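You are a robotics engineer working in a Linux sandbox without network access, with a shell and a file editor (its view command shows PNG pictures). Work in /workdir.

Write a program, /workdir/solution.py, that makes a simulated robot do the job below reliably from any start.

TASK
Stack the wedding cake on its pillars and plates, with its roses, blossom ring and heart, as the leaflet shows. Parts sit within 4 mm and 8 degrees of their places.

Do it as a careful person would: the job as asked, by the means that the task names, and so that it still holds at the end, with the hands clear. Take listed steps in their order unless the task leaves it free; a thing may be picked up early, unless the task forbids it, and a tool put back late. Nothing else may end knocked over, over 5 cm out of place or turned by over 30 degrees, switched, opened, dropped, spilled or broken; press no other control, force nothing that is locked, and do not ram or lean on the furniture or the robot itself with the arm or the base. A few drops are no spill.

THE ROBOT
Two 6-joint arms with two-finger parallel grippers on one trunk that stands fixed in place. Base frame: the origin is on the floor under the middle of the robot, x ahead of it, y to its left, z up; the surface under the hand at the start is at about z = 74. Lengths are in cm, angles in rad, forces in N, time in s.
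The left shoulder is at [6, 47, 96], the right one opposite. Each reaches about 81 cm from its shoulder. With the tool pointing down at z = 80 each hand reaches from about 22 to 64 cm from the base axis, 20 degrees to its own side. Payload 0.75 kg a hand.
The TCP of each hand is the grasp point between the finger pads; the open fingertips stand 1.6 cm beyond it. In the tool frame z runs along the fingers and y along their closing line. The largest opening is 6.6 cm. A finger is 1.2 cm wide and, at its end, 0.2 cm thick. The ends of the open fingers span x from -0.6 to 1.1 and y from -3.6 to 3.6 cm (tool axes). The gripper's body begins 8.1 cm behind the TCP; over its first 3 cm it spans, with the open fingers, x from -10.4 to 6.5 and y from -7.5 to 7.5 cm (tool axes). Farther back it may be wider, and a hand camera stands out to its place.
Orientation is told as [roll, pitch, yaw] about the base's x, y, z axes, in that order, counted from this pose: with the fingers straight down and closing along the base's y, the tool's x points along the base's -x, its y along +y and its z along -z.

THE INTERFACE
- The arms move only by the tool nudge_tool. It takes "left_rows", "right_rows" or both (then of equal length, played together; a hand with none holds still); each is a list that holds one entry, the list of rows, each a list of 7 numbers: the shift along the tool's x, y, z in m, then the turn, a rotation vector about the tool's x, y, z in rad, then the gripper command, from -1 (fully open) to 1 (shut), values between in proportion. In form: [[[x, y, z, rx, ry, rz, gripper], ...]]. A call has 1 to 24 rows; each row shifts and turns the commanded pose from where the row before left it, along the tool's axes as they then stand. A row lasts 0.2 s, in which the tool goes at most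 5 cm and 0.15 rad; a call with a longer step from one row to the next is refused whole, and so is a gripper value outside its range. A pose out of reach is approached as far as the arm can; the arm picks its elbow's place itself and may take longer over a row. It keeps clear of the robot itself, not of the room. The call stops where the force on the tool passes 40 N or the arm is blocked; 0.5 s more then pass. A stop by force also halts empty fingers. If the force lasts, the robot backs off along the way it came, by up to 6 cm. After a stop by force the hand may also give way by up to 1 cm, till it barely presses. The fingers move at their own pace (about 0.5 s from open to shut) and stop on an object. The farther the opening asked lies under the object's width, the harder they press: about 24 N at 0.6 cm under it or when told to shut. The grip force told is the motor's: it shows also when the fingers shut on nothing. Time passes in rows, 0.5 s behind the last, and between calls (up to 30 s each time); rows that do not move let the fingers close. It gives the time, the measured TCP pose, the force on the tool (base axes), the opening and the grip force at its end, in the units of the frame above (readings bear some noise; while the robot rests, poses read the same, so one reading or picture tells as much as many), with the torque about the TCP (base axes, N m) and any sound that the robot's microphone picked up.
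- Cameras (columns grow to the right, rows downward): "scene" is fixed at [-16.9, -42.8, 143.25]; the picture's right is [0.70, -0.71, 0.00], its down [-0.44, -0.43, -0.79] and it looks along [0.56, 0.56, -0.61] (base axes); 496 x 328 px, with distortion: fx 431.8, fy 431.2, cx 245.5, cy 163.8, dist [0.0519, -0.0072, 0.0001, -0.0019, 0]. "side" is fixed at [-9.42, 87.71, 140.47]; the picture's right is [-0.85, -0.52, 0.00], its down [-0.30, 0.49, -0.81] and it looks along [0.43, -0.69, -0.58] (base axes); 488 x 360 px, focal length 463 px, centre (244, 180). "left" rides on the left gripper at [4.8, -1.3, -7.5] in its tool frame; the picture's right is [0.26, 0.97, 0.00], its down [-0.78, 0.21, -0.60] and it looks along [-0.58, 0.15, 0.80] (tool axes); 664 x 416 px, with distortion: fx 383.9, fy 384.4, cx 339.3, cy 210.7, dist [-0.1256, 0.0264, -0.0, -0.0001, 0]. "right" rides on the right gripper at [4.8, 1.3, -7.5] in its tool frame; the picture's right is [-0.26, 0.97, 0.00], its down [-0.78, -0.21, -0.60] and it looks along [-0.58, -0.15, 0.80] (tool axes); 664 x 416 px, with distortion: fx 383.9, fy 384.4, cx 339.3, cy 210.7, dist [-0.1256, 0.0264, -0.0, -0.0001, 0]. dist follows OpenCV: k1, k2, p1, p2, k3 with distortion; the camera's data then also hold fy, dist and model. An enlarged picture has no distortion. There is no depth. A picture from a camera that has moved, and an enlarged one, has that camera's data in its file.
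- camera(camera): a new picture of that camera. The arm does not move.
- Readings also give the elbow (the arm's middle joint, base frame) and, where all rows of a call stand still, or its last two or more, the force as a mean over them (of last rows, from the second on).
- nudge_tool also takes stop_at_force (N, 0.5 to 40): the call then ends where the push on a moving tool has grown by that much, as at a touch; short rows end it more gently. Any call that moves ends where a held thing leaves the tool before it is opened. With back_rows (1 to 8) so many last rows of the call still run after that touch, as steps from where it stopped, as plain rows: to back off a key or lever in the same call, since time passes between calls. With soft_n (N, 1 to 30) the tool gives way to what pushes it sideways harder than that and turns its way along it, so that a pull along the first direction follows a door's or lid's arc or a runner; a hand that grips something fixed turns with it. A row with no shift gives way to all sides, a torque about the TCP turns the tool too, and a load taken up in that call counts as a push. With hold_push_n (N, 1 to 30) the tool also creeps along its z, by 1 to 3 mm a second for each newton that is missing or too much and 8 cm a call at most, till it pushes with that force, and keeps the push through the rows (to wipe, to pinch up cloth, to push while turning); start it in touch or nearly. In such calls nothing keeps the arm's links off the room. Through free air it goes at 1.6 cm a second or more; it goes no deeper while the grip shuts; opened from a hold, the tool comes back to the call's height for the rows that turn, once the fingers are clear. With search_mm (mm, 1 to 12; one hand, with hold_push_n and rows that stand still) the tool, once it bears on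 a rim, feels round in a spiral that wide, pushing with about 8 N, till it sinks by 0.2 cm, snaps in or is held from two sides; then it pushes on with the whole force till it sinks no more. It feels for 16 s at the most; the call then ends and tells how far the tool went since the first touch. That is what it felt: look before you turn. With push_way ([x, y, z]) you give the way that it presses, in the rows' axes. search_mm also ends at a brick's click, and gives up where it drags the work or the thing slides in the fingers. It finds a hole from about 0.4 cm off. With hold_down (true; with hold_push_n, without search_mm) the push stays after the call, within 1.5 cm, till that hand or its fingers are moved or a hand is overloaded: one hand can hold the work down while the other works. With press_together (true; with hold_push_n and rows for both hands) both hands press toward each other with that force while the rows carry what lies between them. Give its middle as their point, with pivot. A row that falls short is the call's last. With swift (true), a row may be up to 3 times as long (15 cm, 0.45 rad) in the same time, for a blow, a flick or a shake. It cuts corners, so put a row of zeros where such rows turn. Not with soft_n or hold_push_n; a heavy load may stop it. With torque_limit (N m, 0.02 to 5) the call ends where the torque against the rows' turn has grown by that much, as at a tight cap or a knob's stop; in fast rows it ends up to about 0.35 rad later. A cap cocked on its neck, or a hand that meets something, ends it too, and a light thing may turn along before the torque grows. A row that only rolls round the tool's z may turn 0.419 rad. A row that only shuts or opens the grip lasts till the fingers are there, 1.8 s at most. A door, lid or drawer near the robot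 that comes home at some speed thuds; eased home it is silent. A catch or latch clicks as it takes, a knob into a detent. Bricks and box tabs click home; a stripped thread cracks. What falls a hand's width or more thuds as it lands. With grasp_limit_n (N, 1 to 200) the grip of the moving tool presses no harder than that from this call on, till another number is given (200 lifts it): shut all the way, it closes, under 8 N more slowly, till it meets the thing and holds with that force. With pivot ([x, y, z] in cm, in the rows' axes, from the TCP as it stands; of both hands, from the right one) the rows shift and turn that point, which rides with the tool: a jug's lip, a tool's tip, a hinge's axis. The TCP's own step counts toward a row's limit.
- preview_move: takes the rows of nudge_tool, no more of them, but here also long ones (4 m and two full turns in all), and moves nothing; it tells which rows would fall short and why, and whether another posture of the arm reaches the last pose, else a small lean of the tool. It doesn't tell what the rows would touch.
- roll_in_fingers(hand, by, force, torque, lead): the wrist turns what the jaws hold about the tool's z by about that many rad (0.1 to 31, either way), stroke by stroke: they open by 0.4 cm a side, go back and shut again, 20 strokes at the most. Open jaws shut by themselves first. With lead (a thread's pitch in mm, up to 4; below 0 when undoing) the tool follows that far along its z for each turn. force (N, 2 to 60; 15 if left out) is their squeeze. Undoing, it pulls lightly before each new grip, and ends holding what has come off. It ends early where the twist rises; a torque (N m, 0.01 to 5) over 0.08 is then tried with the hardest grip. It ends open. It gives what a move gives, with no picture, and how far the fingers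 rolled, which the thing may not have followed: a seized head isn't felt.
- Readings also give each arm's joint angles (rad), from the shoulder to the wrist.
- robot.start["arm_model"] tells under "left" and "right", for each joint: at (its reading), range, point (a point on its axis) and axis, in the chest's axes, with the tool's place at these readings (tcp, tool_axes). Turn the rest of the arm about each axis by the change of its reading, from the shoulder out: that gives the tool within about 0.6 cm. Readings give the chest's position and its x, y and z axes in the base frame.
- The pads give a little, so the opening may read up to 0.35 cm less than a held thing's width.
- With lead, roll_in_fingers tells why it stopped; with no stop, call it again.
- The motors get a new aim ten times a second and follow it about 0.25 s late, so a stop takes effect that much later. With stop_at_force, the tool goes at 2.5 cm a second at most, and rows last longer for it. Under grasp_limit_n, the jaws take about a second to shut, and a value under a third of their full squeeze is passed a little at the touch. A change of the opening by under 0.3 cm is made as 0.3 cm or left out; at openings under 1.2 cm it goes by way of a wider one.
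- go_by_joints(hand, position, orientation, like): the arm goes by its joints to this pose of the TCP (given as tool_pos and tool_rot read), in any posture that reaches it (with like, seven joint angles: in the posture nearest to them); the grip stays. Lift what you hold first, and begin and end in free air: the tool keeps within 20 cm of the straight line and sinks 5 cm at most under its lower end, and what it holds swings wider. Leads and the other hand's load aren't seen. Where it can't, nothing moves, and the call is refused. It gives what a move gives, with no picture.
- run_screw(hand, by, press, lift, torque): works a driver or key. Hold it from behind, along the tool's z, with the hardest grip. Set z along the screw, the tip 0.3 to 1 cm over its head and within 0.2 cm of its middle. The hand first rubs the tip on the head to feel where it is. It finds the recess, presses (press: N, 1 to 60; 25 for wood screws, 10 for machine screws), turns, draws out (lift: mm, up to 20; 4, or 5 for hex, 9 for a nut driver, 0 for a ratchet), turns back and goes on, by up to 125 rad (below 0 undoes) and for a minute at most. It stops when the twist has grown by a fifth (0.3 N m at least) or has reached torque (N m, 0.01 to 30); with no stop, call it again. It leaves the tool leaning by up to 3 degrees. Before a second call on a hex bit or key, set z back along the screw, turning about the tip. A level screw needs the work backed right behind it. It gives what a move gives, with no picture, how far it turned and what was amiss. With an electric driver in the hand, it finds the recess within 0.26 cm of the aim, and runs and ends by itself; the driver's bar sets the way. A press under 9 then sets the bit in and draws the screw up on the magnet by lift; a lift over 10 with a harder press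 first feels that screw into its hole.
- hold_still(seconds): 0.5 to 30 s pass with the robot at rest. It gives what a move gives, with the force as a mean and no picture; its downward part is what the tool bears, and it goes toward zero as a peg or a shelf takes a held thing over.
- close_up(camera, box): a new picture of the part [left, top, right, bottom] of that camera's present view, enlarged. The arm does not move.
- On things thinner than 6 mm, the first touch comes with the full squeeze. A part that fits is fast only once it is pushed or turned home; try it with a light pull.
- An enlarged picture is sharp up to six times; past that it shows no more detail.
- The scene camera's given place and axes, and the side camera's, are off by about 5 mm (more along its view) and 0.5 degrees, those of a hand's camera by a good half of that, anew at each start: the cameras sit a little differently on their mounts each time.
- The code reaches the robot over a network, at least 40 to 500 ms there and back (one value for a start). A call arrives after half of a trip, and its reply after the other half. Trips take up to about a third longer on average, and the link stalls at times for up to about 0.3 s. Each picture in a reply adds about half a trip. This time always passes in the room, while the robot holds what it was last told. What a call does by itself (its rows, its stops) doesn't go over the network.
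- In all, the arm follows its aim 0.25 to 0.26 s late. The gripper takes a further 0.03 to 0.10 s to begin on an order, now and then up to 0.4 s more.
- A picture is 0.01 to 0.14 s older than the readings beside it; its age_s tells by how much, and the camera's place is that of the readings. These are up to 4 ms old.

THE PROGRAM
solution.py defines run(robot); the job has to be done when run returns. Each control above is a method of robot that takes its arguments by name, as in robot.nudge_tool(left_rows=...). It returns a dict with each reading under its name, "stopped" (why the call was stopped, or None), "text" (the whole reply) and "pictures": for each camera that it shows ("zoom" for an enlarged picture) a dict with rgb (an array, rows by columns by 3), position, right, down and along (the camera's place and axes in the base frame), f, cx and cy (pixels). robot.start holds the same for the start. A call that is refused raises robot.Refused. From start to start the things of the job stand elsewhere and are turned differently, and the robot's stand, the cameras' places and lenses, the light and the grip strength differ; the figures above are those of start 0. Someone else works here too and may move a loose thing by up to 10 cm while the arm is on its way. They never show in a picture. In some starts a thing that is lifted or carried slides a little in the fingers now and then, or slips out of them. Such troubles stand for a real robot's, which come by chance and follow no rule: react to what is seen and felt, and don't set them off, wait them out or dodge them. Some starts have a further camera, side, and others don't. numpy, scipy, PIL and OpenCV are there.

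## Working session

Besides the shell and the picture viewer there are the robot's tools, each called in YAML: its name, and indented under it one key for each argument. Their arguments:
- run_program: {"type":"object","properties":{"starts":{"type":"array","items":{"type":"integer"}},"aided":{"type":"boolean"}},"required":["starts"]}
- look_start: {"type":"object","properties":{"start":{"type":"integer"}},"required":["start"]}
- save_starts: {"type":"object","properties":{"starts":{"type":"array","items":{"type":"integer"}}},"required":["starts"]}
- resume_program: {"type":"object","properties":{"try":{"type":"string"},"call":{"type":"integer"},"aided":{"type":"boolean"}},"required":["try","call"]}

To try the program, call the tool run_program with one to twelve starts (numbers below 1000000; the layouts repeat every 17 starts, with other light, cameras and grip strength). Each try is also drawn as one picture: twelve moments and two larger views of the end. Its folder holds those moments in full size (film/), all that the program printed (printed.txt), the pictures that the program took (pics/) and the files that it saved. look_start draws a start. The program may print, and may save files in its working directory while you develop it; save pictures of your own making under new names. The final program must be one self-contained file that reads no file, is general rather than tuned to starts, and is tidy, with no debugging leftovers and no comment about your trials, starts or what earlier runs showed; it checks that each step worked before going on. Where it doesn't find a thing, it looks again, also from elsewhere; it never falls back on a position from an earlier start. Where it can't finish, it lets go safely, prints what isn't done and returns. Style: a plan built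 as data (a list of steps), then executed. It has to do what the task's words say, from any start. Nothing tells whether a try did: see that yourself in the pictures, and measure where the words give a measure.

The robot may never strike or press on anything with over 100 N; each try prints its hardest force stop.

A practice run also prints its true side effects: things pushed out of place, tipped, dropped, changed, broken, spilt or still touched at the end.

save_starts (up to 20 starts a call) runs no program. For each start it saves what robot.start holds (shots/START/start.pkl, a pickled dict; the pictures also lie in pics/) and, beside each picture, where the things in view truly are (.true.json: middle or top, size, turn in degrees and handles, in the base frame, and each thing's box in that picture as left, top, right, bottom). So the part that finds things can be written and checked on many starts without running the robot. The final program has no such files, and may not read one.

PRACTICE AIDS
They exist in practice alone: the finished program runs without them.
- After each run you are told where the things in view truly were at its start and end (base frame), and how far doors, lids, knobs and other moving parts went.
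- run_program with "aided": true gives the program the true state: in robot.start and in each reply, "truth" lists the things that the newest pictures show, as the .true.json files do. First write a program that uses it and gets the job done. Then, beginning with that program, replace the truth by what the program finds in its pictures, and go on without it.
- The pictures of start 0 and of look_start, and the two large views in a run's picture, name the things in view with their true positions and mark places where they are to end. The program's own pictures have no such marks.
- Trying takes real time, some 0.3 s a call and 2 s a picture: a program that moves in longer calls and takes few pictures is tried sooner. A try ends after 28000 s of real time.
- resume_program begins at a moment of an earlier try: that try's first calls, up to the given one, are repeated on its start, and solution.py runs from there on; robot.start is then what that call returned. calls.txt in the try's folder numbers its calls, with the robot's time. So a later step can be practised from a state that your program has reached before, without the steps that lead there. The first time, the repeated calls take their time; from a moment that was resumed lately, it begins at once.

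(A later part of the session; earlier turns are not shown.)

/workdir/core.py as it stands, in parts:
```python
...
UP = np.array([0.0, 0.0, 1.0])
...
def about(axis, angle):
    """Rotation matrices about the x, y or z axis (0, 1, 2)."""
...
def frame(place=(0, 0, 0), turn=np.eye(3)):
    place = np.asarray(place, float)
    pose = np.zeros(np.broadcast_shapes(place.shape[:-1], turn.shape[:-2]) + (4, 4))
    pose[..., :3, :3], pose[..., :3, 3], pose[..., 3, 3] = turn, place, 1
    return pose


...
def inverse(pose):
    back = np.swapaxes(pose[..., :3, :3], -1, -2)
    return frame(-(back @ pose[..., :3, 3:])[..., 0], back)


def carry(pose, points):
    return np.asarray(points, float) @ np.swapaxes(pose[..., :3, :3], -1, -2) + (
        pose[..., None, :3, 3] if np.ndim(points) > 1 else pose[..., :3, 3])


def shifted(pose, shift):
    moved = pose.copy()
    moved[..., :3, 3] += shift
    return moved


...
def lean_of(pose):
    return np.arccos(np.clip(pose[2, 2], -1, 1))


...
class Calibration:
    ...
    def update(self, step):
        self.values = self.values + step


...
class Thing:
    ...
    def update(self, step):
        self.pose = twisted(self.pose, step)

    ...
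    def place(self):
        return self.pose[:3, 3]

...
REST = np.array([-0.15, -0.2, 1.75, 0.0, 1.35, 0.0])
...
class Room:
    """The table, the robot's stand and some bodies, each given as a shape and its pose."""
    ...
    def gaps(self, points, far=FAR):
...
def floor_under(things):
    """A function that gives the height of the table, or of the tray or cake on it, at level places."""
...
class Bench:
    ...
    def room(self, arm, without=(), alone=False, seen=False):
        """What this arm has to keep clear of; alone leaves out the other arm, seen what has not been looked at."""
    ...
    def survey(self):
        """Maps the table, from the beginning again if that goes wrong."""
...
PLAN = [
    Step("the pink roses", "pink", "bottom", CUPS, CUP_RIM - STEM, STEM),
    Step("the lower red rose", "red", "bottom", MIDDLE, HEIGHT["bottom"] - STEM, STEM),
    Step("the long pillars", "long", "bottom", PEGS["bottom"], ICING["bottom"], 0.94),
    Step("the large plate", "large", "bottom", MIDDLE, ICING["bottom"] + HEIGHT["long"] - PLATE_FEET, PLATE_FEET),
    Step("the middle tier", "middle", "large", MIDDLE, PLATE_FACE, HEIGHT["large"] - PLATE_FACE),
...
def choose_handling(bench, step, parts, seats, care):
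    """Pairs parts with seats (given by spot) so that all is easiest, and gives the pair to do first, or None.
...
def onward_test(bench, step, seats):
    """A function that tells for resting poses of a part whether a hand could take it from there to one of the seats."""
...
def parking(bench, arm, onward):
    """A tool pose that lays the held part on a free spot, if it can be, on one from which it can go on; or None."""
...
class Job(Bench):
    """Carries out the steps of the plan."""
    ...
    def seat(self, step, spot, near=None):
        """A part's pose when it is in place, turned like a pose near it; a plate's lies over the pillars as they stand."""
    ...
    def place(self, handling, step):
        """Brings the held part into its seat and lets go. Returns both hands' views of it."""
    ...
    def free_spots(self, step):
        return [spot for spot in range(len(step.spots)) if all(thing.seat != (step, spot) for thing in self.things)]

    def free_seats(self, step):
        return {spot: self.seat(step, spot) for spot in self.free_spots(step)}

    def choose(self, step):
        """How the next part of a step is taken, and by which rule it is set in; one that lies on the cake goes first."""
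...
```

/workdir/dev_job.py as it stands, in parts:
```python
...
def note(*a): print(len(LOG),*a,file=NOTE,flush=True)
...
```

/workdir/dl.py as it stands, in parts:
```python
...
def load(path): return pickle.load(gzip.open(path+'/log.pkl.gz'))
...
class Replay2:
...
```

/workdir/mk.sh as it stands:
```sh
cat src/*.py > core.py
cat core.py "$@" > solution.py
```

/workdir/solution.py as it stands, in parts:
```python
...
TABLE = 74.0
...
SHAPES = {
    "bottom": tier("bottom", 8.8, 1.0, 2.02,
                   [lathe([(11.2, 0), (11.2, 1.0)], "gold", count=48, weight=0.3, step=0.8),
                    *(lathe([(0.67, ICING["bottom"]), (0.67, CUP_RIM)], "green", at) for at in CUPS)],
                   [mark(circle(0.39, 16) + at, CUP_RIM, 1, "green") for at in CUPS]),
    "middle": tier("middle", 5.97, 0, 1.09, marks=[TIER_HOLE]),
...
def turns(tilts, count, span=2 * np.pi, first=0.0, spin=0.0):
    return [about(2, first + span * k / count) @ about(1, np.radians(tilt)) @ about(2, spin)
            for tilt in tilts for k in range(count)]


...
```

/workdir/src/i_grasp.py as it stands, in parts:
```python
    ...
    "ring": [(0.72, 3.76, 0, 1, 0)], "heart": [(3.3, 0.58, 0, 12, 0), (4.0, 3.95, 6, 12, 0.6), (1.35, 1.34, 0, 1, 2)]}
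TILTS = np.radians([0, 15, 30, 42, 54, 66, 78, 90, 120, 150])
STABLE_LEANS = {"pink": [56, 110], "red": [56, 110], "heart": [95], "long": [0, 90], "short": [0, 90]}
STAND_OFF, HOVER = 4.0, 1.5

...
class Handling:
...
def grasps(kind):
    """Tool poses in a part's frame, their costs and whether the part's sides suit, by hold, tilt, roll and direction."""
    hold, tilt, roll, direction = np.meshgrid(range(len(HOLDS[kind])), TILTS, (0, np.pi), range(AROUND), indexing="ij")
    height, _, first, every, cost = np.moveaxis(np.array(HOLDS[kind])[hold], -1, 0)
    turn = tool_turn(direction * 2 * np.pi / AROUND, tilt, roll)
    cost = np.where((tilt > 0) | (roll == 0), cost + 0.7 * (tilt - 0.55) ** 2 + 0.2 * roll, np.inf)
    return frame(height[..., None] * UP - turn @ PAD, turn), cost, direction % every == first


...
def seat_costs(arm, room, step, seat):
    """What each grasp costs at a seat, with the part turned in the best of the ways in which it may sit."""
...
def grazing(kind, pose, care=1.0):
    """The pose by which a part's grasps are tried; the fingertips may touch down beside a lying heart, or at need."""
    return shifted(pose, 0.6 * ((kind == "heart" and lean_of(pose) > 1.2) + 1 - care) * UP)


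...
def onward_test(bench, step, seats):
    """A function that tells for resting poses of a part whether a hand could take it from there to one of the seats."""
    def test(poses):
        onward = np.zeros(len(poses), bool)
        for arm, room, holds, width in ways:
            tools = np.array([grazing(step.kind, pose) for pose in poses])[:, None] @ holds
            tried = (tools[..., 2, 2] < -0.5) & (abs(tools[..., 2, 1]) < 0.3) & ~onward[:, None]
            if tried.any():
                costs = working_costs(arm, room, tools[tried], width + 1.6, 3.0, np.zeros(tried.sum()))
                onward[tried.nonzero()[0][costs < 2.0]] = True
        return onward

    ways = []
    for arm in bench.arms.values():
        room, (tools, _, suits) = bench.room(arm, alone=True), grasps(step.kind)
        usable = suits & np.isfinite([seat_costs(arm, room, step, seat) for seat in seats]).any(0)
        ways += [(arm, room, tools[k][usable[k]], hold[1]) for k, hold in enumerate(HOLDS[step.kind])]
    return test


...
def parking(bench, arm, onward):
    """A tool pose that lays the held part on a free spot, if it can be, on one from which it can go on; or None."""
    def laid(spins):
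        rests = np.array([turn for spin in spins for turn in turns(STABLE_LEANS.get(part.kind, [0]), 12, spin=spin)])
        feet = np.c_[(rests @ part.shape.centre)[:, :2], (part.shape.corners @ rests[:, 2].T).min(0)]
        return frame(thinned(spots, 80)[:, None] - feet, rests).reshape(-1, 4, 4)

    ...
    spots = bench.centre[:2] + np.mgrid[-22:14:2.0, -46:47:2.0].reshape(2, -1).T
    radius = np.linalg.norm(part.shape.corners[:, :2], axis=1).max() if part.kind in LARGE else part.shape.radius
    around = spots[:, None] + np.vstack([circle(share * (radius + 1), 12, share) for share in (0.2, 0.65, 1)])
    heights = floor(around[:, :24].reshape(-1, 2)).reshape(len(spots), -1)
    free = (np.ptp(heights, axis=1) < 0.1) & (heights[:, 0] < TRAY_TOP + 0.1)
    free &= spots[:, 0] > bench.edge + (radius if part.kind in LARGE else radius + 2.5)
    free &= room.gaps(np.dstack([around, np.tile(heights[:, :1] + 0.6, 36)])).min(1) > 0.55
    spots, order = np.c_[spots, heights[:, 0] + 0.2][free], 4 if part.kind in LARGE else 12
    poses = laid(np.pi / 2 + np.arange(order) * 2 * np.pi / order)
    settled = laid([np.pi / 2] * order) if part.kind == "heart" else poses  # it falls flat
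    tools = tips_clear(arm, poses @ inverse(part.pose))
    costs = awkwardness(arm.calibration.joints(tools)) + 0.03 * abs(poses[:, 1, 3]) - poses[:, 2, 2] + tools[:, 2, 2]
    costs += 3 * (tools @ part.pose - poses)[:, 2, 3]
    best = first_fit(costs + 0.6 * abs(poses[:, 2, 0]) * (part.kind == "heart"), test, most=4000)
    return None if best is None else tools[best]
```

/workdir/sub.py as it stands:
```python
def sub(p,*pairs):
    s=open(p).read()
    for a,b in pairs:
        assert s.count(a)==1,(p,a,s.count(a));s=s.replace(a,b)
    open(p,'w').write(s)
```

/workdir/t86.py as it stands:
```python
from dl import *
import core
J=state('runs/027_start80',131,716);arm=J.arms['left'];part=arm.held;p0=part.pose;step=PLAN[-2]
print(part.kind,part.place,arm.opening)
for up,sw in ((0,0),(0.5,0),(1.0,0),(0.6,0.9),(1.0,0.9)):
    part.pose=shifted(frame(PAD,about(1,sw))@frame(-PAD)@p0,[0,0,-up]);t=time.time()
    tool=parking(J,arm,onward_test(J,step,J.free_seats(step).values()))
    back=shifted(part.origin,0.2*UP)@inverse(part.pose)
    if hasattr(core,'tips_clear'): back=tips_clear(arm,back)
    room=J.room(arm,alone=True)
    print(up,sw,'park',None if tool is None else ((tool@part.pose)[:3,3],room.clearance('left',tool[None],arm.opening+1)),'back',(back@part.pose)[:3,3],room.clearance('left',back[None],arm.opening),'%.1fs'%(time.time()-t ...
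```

View /workdir/view/a.png

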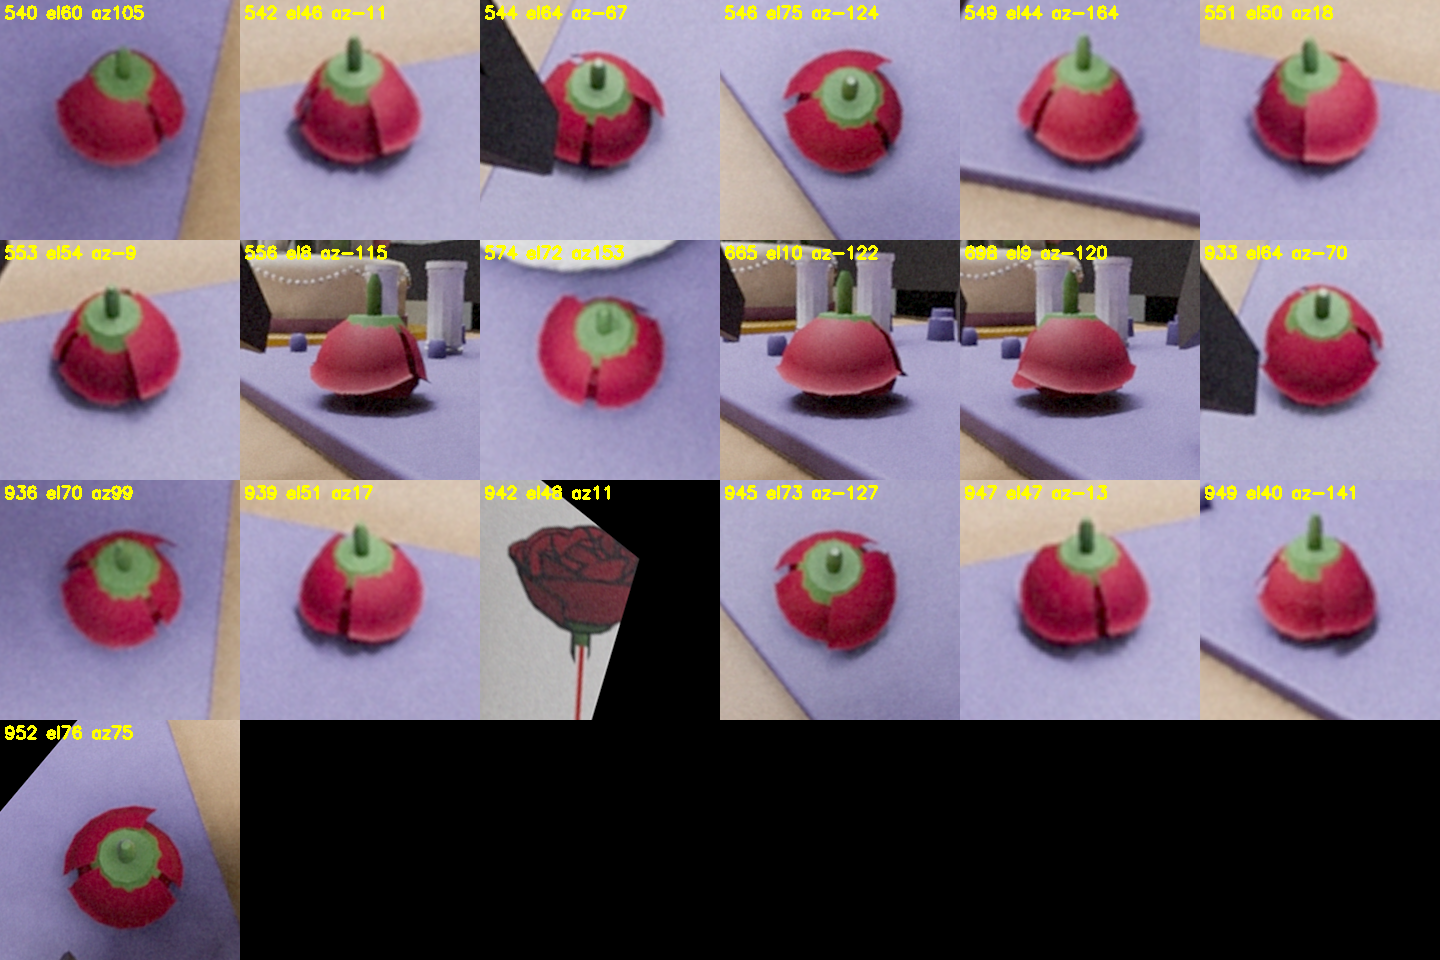

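```bash
cd /workdir && cp solution.py /workdir/runs/solution_030.py && cat > /tmp/e.py <<'E'
from sub import sub
sub('src/i_grasp.py',
("""TILTS = np.radians([0, 15, 30, 42, 54, 66, 78, 90, 120, 150])
STABLE_LEANS = {"pink": [56, 110], "red": [56, 110], "heart": [95], "long": [0, 90], "short": [0, 90]}
""","""TILTS = np.radians([0, 15, 30, 42, 54, 66, 78, 90, 120, 135, 150])
LEANS = {  # at which a part may be let go, and at which it then rests
    **dict.fromkeys(("pink", "red"), {56: 56, 75: 56, 88: 56, 96: 56, 180: 180}),
    **dict.fromkeys(("long", "short"), {0: 0, 90: 90}), "heart": {95: 95}}
"""),
("""    def laid(spins):
        rests = np.array([turn for spin in spins for turn in turns(STABLE_LEANS.get(part.kind, [0]), 12, spin=spin)])
""","""    def laid(leans, spins):
        rests = np.array([turn for spin in spins for turn in turns(leans, 12, spin=spin)])
"""),
("""    poses = laid(np.pi / 2 + np.arange(order) * 2 * np.pi / order)
    settled = laid([np.pi / 2] * order) if part.kind == "heart" else poses  # it falls flat
""","""    leans, spins = LEANS.get(part.kind, {0: 0}), np.pi / 2 + np.arange(order) * 2 * np.pi / order
    poses = laid(leans, spins)
    settled = laid(leans.values(), [np.pi / 2] * order if part.kind == "heart" else spins)  # the heart falls flat
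"""),
("""    costs += 3 * (tools @ part.pose - poses)[:, 2, 3]
""","""    costs += 3 * (tools @ part.pose - poses)[:, 2, 3] + 2 * (settled - poses)[:, 2, 2]
    costs[(tools[:, 2, :3] @ SHAPES["hand"].corners.T).min(1) + tools[:, 2, 3] < TABLE + 0.5] = np.inf
"""))
E
PYTHONPATH=$PYTHONPATH:. python /tmp/e.py && sh mk.sh && grep -n "PICK" runs/027_start80/notes.txt | head -20; grep -n "fit#" runs/027_start80/notes.txt | awk '{print $1,$2}' | tr '\n' ' ' | cut -c1-1800; cat t82.py
```

```text
2:76 PICK pink left [30.5   3.65 74.92] lean 0 tilt 30  spot 0 gap 1.6
24:104 PICK pink left [28.6  41.24 74.91] lean 0 tilt 30  spot 1 gap 1.6
43:130 PICK pink left [33.18 36.04 74.7 ] lean 0 tilt 15  spot 2 gap 1.6
65:157 PICK pink left [30.55 -1.56 74.93] lean 0 tilt 30  spot 3 gap 1.6
87:185 PICK red right [24.95  3.62 74.91] lean 0 tilt 54  spot 0 gap 1.6
109:217 PICK long left [39.08 36.51 74.83] lean 0 tilt 30  spot 0 gap 1.6
128:246 PICK long left [38.82 41.73 74.82] lean 0 tilt 30  spot 1 gap 1.6
147:276 PICK long left [42.61  5.29 74.87] lean 0 tilt 30  spot 2 gap 1.6
166:307 PICK long left [40.79 -1.7  74.87] lean 0 tilt 30  spot 3 gap 1.6
185:340 PICK large left [ 28.18 -12.39  74.88] lean 0 tilt 30  spot 0 gap 1.6
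205:371 PICK middle left [40.87 60.56 74.78] lean 7 tilt 15  spot 0 gap 1.6
230:408 PICK red left [23.23 35.62 74.83] lean 1 tilt 30  spot 0 gap 1.6
252:436 PICK short left [33.82 41.5  74.83] lean 1 tilt 30  spot 1 gap 1.6
271:466 PICK short left [35.81 -1.77 74.86] lean 0 tilt 30  spot 2 gap 1.6
290:497 PICK short left [38.19  4.3  74.85] lean 0 tilt 30  spot 0 gap 1.6
309:528 PICK short left [44.68 35.33 74.87] lean 89 tilt 90  spot 3 gap 1.6
328:557 PICK small left [23.61 52.3  74.82] lean 0 tilt 15  spot 0 gap 1.6
337:615 PICK small left [23.41 52.31 74.84] lean 0 tilt 0  spot 0 gap 1.6
356:645 PICK top left [ 41.11 -12.62  74.7 ] lean 1 tilt 42  spot 0 gap 1.6
382:687 PICK ring left [21.69 41.7  74.84] lean 2 tilt 15 up spot 0 gap 1.6
3:79 fit#0 9:93 fit#1 10:93 fit#2 13:97 fit#3 16:100 fit#4 17:100 fit#5 18:100 fit#6 22:104 fit#7 25:106 fit#8 31:117 fit#9 32:117 fit#10 35:123 fit#11 38:126 fit#12 41:130 fit#13 44:132 fit#14 50:145 fit#15 51:145 fit#16 54:150 fit#17 57:153 fit#18 58:153 fit#19 59:153 fit#20 63:157 fit#21 66:161 fit#22 72:174 fit#23 73:174 fit#24 76:177 fit#25 79:180 fit#26 80:180 fit#27 81:180 fit#28 85:184 fit#29 88:188 fit#30 94:202 fit#31 95:202 fit#32 98:209 fit#33 101:212 fit#34 102:212 fit#35 103:212 fit#36 107:216 fit#37 110:220 fit#38 116:233 fit#39 117:233 fit#40 120:239 fit#41 123:242 fit#42 126:246 fit#43 129:248 fit#44 135:262 fit#45 136:262 fit#46 139:269 fit#47 142:272 fit#48 145:276 fit#49 148:280 fit#50 154:293 fit#51 155:293 fit#52 158:300 fit#53 161:303 fit#54 164:307 fit#55 167:310 fit#56 173:325 fit#57 174:325 fit#58 177:333 fit#59 180:336 fit#60 183:340 fit#61 186:345 fit#62 192:359 fit#63 193:359 fit#64 197:364 fit#65 200:367 fit#66 203:371 fit#67 206:374 fit#68 212:391 fit#69 213:391 fit#70 216:395 fit#71 219:398 fit#72 222:401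 fit#73 225:404 fit#74 228:408 fit#75 231:412 fit#76 237:425 fit#77 238:425 fit#78 241:429 fit#79 244:432 fit#80 245:432 fit#81 246:432 fit#82 250:436 fit#83 253:439 fit#84 259:452 fit#85 260:452 fit#86 263:459 fit#87 266:462 fit#88 269:466 fit#89 272:470 fit#90 278:486 fit#91 279:486 fit#92 282:490 fit#93 285:493 fit#94 288:497 fit#95 291:502 fit#96 297:517 fit#97 298:517 fit#98 301:521 fit#99 304:524 fit#100 307:528 fit#101 310:530 fit#102 316:546 fit#103 317:546 fit#104 320:550 fit#105 323:553 fit#106 326:557 fit#107 329:562 fit#108 334:615 fit#109 335:615 fit#110 338:618 fit#111 344:631 fit#112 345:631 fit#113 348:638 fit#114 351:641 fit#115 354:645 fit#116 357:649 fit#117 363:665 fit#118 364:665 fit#119 368:674 fit#120 371:677 fit#12
from dl import *
import glob
P={}
for path in sorted(glob.glob('runs/02[4678]_start*')): P[int(path.split('start')[1])%17]=path
def trial(s,x,y,only=None):
    path=P[s];R=Replay2(path);J=Job(R);things,cal=pickle.load(open(path+'/survey.pkl','rb'))
    J.things=things;J.cake=things[0];J.unknown=[];J.edge=18.1
    c=J.centre;d=np.r_[x-c[0],y-c[1],0]
    for t in things: t.pose=shifted(t.pose,d)
    if only is not None: J.cake.pose=shifted(J.cake.pose,[*only,0])
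    for h,a in J.arms.items(): a.calibration,a.balance=cal[h];a.q=REST;a.opening=6.6
    o=[]
    for step in PLAN:
        for _ in J.free_spots(step):
            try:
                h,way=J.choose(step)
                if h.spot is None: o.append('RELAY '+step.kind+str(h.part.place))
                else:
                    a,p=h.arm,h.part;tool=p.pose@h.grasp;q0=a.calibration.joints(tool@frame([0,0,-STAND_OFF]));a.opening=min(h.width+1.6,6.6)
                    if find_route(a,J.room(a),REST,q0) is None: o.append('NOROUTE0 '+step.kind)
                    p.pose=inverse(h.grasp);p.holder=a.hand;a.held=p;a.opening=h.width;a.q=a.calibration.joints(shifted(tool,3*UP))
                    for n in range(5):
                        hv=J.hover_pose(h,way);q=a.calibration.joints(hv);v=J.vantages(a,way,J.seat(way,h.spot,hv@p.pose))
                        if v: break
                        a.shunned.append(shifted(hv,-(way.depth+HOVER)*UP));o.append('shun '+step.kind)
                    if find_route(a,J.room(a),a.q,q) is None: o.append('NOROUTE1 '+step.kind)
                    if len(v)<2: o.append('onev '+step.kind)
            except Trouble as e:
                o.append('FAIL '+step.kind+' '+str(e)[:40]+str([t.place for t in J.things if t.kind==step.kind and not t.seat][:1]))
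                h=None
            for a in J.arms.values(): a.q=REST;a.opening=6.6;a.held=None
            p=h.part if h else next((t for t in J.things if t.kind==step.kind and t.holder),None) or next(t for t in J.things if t.kind==step.kind and not t.seat)
            spot=h.spot if h and h.spot is not None else J.free_spots(step)[0]
            p.holder=None;p.pose=J.seat(step,spot);p.seat=step,spot
    print(s,(x,y),J.cake.place[:2],o,flush=True)
if __name__=='__main__':
  if sys.argv[1]=='list':
    for s in sorted(P):
        things,cal=pickle.load(open(P[s]+'/survey.pkl','rb'));print(s,things[0].place[:2],np.mean([t.place for t in things if t.kind in TRAYS],0)[:2],end=' | ')
  else:
    G=[(x,y) for x in (33,38,43,48) for y in (-5,0,10,20,25)]
    for k,(x,y) in enumerate(G):
        if k%2==int(sys.argv[1]):
            for s in ((k*3)%17,(k*3+7)%17): trial(s,x+1.5,y)
```

```bash
cd /workdir && cat > t89.py <<'E'
from dl import *
import glob
P={}
for path in sorted(glob.glob('runs/02[4678]_start*')): P[int(path.split('start')[1])%17]=path
def trial(seed):
    rng=np.random.default_rng(seed);s=seed%17
    path=P[s];R=Replay2(path);J=Job(R);things,cal=pickle.load(open(path+'/survey.pkl','rb'))
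    J.things=things;J.cake=things[0];J.unknown=[];J.edge=18.1
    for h,a in J.arms.items(): a.calibration,a.balance=cal[h];a.q=REST;a.opening=6.6
    n=[0,3,4,11][seed%4];k=0
    for step in PLAN:
        for spot in J.free_spots(step):
            if k==n: break
            p=next(t for t in J.things if t.kind==step.kind and not t.seat);p.pose=J.seat(step,spot);p.seat=step,spot;k+=1
        else: continue
        break
    p=next(t for t in J.things if t.kind==step.kind and not t.seat)
    for t in list(J.things):
        if t.kind==p.kind and not t.seat and t is not p: J.things.remove(t)
    floor=floor_under(J.things);room=Room([(t.shape,t.pose) for t in J.things if t is not p])
    while 1:
        xy=p.place[:2]+rng.uniform(-9,9,2);z=floor(xy[None])[0]
        pose=frame([*xy,z+p.shape.corners[:,2].max()+rng.normal(0,0.07)],about(2,rng.uniform(0,6))@about(1,np.pi+rng.normal(0,0.04)))
        if xy[0]>19.5 and z<76 and room.gaps(carry(pose,p.shape.skin)).min()>-0.1: break
    p.pose=pose;o=[];t0=time.time()
    for cyc in range(5):
        try: h,way=J.choose(step)
        except Trouble as e: o.append('FAIL');break
        g='t%.0f%s'%(np.degrees(np.arccos(-h.grasp[2,2])),'u'*bool(h.grasp[2,0]>0.01))
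        if h.spot is not None: o.append('OK '+g);break
        a=h.arm;p.origin=p.pose;p.pose=inverse(h.grasp);p.holder=a.hand;a.held=p;a.opening=h.width
        tool=parking(J,a,onward_test(J,step,J.free_seats(step).values()))
        if tool is None: o.append(g+' nopark');break
        L=np.degrees(lean_of(tool@p.pose));pose=tool@p.pose;o.append('%s>%.0f'%(g,L))
        if L<105:
            T=about(2,np.arctan2(pose[1,2],pose[0,2]))@about(1,np.radians(56));c=carry(pose,p.shape.centre)
            pose=frame(np.r_[c[:2]-(T@p.shape.centre)[:2],floor(c[None,:2])[0]-(p.shape.corners@T[2]).min()],T)
        else: pose=shifted(pose,-0.2*UP)
        p.pose=pose;p.holder=None;a.held=None;a.opening=6.6
    print(seed,p.kind,n,xy.round(),z,o,'%.0fs'%(time.time()-t0),flush=True)
for seed in range(int(sys.argv[1]),int(sys.argv[2])): trial(seed)
E
export OMP_NUM_THREADS=1 OPENBLAS_NUM_THREADS=1; (python t89.py 0 16 > /tmp/a.txt 2>&1 & python t89.py 16 32 > /tmp/b.txt 2>&1; wait); cat /tmp/a.txt /tmp/b.txt
```

```text
0 pink 0 [38. 33.] 74.8 ['t150>96', 'OK t66'] 3s
1 pink 3 [34.  5.] 75.0 ['t150>180', 't150>180', 't150>180', 't150>180', 't150>180'] 7s
2 red 4 [26. 18.] 74.0 ['t150>180', 't150>96', 'OK t66'] 3s
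3 red 11 [23. -6.] 74.8 ['t150u>180', 't150>180', 't150>180', 't150>180', 't150>180'] 7s
4 pink 0 [ 37. -12.] 74.8 ['t150u>180', 't135>88', 'OK t30'] 3s
5 pink 3 [30. 32.] 74.8 ['t150u>180', 't150>96', 'OK t54'] 3s
6 red 4 [28. 29.] 74.8 ['t150>180', 't135>96', 'OK t54'] 2s
7 red 11 [22. 16.] 74.0 ['t150u>180', 't150>88', 'OK t30'] 3s
8 pink 0 [ 36. -26.] 74.8 ['t150>96', 'OK t54'] 2s
9 pink 3 [41. 33.] 74.8 ['t150u>180', 't150>96', 'OK t42'] 4s
10 red 4 [49. 19.] 74.0 ['FAIL'] 1s
11 red 11 [ 33. -11.] 74.0 ['t150>96', 'OK t54'] 1s
12 pink 0 [24. 49.] 74.8 ['FAIL'] 1s
13 pink 3 [47. 29.] 74.8 ['t150>180', 't150>180', 't150>180', 't150>180', 't150>180'] 8s
14 red 4 [41. -9.] 74.8 ['t150u>180', 't150>96', 'OK t42'] 3s
15 red 11 [40. 30.] 74.8 ['t135>75', 'OK t30'] 1s
16 pink 0 [37. 25.] 74.8 ['t150>180', 't150>180', 't150>180', 't150>180', 't150>180'] 9s
17 pink 3 [31. -4.] 74.8 ['t150>96', 'OK t42'] 2s
18 red 4 [29. 36.] 74.8 ['t150>96', 'OK t54'] 2s
19 red 11 [ 38. -12.] 74.8 ['t150>180', 't135>75', 'OK t42'] 2s
20 pink 0 [27. 26.] 74.8 ['t150>180', 't150>180', 't150>180', 't150>180', 't150>180'] 10s
21 pink 3 [40. 38.] 74.8 ['t150u>180', 't150>96', 'OK t54'] 3s
22 red 4 [34. 35.] 74.8 ['t150>96', 'OK t54'] 2s
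23 red 11 [ 24. -10.] 74.8 ['t135u>88', 'OK t42'] 1s
24 pink 0 [27. 25.] 74.8 ['t150u>180', 't150u>180', 't150u>180', 't150u>180', 't150u>180'] 9s
25 pink 3 [ 34. -25.] 74.8 ['t135>88', 'OK t54'] 1s
26 red 4 [29. 27.] 74.0 ['t150>96', 'OK t66'] 2s
27 red 11 [ 34. -14.] 74.8 ['t150u>180', 't150>96', 'OK t90'] 3s
28 pink 0 [51. 35.] 74.8 ['t135u>96', 'OK t66'] 1s
29 pink 3 [22.  4.] 74.8 ['FAIL'] 1s
30 red 4 [23. 23.] 74.0 ['t150>96', 'OK t66'] 2s
31 red 11 [26. 19.] 74.0 ['t150>96', 'OK t42'] 2s
```

```bash
cd /workdir && cat > /tmp/e.py <<'E'
from sub import sub
sub('src/i_grasp.py',
("120, 135, 150])","120, 135, 155, 180])"),
("""    cost = np.where((tilt > 0) | (roll == 0), cost + 0.7 * (tilt - 0.55) ** 2 + 0.2 * roll, np.inf)
""","""    cost = np.where((tilt > 0) | (roll == 0), cost + 0.7 * (tilt - 0.55) ** 2 + 0.2 * roll, np.inf)
    cost += 9 * (tilt > 2.5)  # held so, a part that stands on its head can be moved, but not turned over
"""),
("""    \"\"\"The pose by which a part's grasps are tried; the fingertips may touch down beside a lying heart, or at need.\"\"\"
    return shifted(pose, 0.6 * ((kind == "heart" and lean_of(pose) > 1.2) + 1 - care) * UP)
""","""    \"\"\"The pose by which a part's grasps are tried; the fingertips may touch down beside a low hold, or at need.\"\"\"
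    low = 0.6 * (lean_of(pose) > 1.2) if kind == "heart" else 0.3 * (lean_of(pose) > 2.5)
    return shifted(pose, (low + 0.6 * (1 - care)) * UP)
"""))
E
PYTHONPATH=$PYTHONPATH:. python /tmp/e.py && sh mk.sh; export OMP_NUM_THREADS=1 OPENBLAS_NUM_THREADS=1; (python t89.py 0 24 > /tmp/a.txt 2>&1 & python t89.py 24 48 > /tmp/b.txt 2>&1; wait); cat /tmp/a.txt /tmp/b.txt
```

```text
0 pink 0 [38. 33.] 74.8 ['t135u>96', 'OK t66'] 2s
1 pink 3 [34.  5.] 75.0 ['t135u>96', 'OK t66'] 2s
2 red 4 [26. 18.] 74.0 ['t155>180', 't135u>96', 'OK t66'] 3s
3 red 11 [23. -6.] 74.8 ['t155>180', 't135u>88', 'OK t54'] 3s
4 pink 0 [ 37. -12.] 74.8 ['t155>180', 't135>88', 'OK t30'] 4s
5 pink 3 [30. 32.] 74.8 ['t135u>96', 'OK t54'] 1s
6 red 4 [28. 29.] 74.8 ['t135u>96', 'OK t54'] 1s
7 red 11 [22. 16.] 74.0 ['t135u>88', 'OK t54'] 1s
8 pink 0 [ 36. -26.] 74.8 ['t180>180', 't135u>96', 'OK t54'] 3s
9 pink 3 [41. 33.] 74.8 ['t180>180', 't155>180', 't155>180', 't155>180', 't155>180'] 8s
10 red 4 [49. 19.] 74.0 ['t180>180', 't135u>96', 'OK t66'] 3s
11 red 11 [ 33. -11.] 74.0 ['t135u>96', 'OK t54'] 1s
12 pink 0 [24. 49.] 74.8 ['t180>180', 't135u>96', 'OK t54'] 4s
13 pink 3 [47. 29.] 74.8 ['t135>88', 'OK t66'] 1s
14 red 4 [41. -9.] 74.8 ['t155>180', 't135>88', 'OK t66'] 2s
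15 red 11 [40. 30.] 74.8 ['t135>75', 'OK t30'] 1s
16 pink 0 [37. 25.] 74.8 ['t135u>96', 'OK t54'] 2s
17 pink 3 [31. -4.] 74.8 ['t135u>96', 'OK t54'] 2s
18 red 4 [29. 36.] 74.8 ['t135u>96', 'OK t66'] 1s
19 red 11 [ 38. -12.] 74.8 ['t155>180', 't135u>88', 'OK t30'] 2s
20 pink 0 [27. 26.] 74.8 ['t155>180', 't155u>180', 't155u>180', 't155>180', 't135>88'] 9s
21 pink 3 [40. 38.] 74.8 ['t135>96', 'OK t54'] 1s
22 red 4 [34. 35.] 74.8 ['t155>180', 't135>96', 'OK t54'] 2s
23 red 11 [ 24. -10.] 74.8 ['t135>96', 'OK t78'] 1s
24 pink 0 [27. 25.] 74.8 ['t155u>180', 't135u>96', 'OK t42'] 4s
25 pink 3 [ 34. -25.] 74.8 ['t135>88', 'OK t54'] 1s
26 red 4 [29. 27.] 74.0 ['t135u>96', 'OK t66'] 1s
27 red 11 [ 34. -14.] 74.8 ['t135u>96', 'OK t54'] 1s
28 pink 0 [51. 35.] 74.8 ['t135u>96', 'OK t66'] 1s
29 pink 3 [22.  4.] 74.8 ['t180>180', 't135u>96', 'OK t54'] 3s
30 red 4 [23. 23.] 74.0 ['t135u>96', 'OK t54'] 1s
31 red 11 [26. 19.] 74.0 ['t135u>96', 'OK t78'] 1s
32 pink 0 [40. 30.] 74.8 ['t135u>88', 'OK t42'] 2s
33 pink 3 [35. 36.] 74.8 ['t135>96', 'OK t42'] 2s
34 red 4 [21. 38.] 74.0 ['t135>88', 'OK t66'] 1s
35 red 11 [27. -2.] 74.8 ['t135u>88', 'OK t54'] 1s
36 pink 0 [ 32. -18.] 74.8 ['t135u>88', 'OK t54'] 1s
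37 pink 3 [37. -3.] 74.0 ['t180>180', 't155u>180', 't155u>180', 't155>96', 'OK t42'] 6s
38 red 4 [24. 22.] 74.0 ['t135u>96', 'OK t42'] 1s
39 red 11 [27. -9.] 74.8 ['t135>88', 'OK t78'] 1s
40 pink 0 [36. 29.] 74.8 ['t155u>180', 't155>96', 'OK t54'] 4s
41 pink 3 [44. 36.] 74.8 ['t135>88', 'OK t30'] 1s
42 red 4 [42. 23.] 74.8 ['t135>88', 'OK t54'] 1s
43 red 11 [32. -9.] 74.8 ['t135>75', 'OK t54'] 1s
44 pink 0 [29. 18.] 74.0 ['t135u>96', 'OK t54'] 2s
45 pink 3 [ 47. -10.] 74.8 ['t135u>96', 'OK t66'] 1s
46 red 4 [26. 35.] 74.8 ['t135>88', 'OK t54'] 1s
47 red 11 [ 27. -16.] 74.8 ['t155>180', 't135>88', 'OK t54'] 2s
```

```bash
cd /workdir && cat > /tmp/e.py <<'E'
from sub import sub
sub('src/i_grasp.py',
("""    \"\"\"A function that tells for resting poses of a part whether a hand could take it from there to one of the seats.\"\"\"
""","""    \"\"\"A function that tells for resting poses of a part whether a hand could take it to a seat, or turn it over.\"\"\"
"""),
("""        usable = suits & np.isfinite([seat_costs(arm, room, step, seat) for seat in seats]).any(0)
""","""        usable = suits & np.isfinite([seat_costs(arm, room, step, seat) for seat in seats]).any(0)
        usable |= (abs(np.arccos(-tools[..., 2, 2].clip(-1, 1)) - 2.25) < 0.25) & (step.kind in ("pink", "red"))
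"""),
("""    costs += 3 * (tools @ part.pose - poses)[:, 2, 3] + 2 * (settled - poses)[:, 2, 2]
""","""    costs += 3 * (tools @ part.pose - poses)[:, 2, 3] + 2 * (settled - poses)[:, 2, 2] + 4 * (settled[:, 2, 2] < -0.5)
"""))
E
PYTHONPATH=$PYTHONPATH:. python /tmp/e.py && sh mk.sh; export OMP_NUM_THREADS=1 OPENBLAS_NUM_THREADS=1; (python t89.py 0 40 > /tmp/a.txt 2>&1 & python t89.py 40 80 > /tmp/b.txt 2>&1; wait); cat /tmp/a.txt /tmp/b.txt | awk -F"'" '{n=(NF-1)/2; c[n]++; if(n>3||$0!~/OK/) print} END{for(k in c) print k,c[k]}'; cat /tmp/a.txt /tmp/b.txt | awk '{print $NF}' | sort -n | tail -3; python t86.py
```

```text
75 red 11 [21. 14.] 74.0 ['FAIL'] 1s
1 1
2 58
3 21
10s
14s
23s
ring [-0.27  0.02  1.51] 3.73
0 0 park (array([37.69, 45.81, 75.06]), array([0.2])) back [21.75 41.64 75.04] [-0.18] 22.9s
0.5 0 park (array([37.69, 45.81, 75.4 ]), array([0.2])) back [21.75 41.64 75.38] [-0.18] 21.8s
1.0 0 park (array([37.69, 45.81, 75.73]), array([0.2])) back [21.75 41.64 75.73] [-0.18] 22.0s
0.6 0.9 park (array([25.69, -6.19, 75.45]), array([0.2])) back [21.75 41.64 75.44] [-2.1] 11.7s
1.0 0.9 park (array([25.69, -6.19, 75.85]), array([0.2])) back [21.75 41.64 75.84] [-2.06] 11.1s
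```

```bash
cd /workdir && cat > dev_flip.py <<'E'

# ---- injected: stand one pink and one red rose on their heads
PHASE={'pink':0,'red':0};_choose=Job.choose;_grasps=grasps;_LEANS=dict(LEANS)
def ch(J,step):
    global grasps
    LEANS.update(_LEANS);k=step.kind
    if k in PHASE and PHASE[k]<2 and np.linalg.norm(J.cake.place[:2]-[34.3,5.0])>1.2:
        parts=[t for t in J.things if t.kind==k and not t.seat]
        lying=[t for t in parts if 0.7<lean_of(t.pose)<1.3]
        if lying: PHASE[k]=1
        lo,hi=((25,60),(85,95))[PHASE[k]]
        def g(kind):
            T,c,s=_grasps(kind);t=np.degrees(np.arccos(-T[...,2,2].clip(-1,1)));return T,np.where((t>lo)&(t<hi),c,np.inf),s
        grasps=g;h=choose_handling(J,step,lying or parts,{},1.0);grasps=_grasps
        LEANS[k]=({56:56},{128:128})[PHASE[k]];PHASE[k]+=1;note('INJECT',k,PHASE[k],h is not None)
        if h: return h,step
        LEANS.update(_LEANS)
    return _choose(J,step)
Job.choose=ch
_park=parking
def parking(b,arm,on):
    t=_park(b,arm,on);note('PARK',None if t is None else ((t@arm.held.pose)[:3,3],'lean %.0f'%np.degrees(lean_of(t@arm.held.pose))));return t
E
sh mk.sh dev_job.py dev_flip.py
```

```text
(no output)
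```

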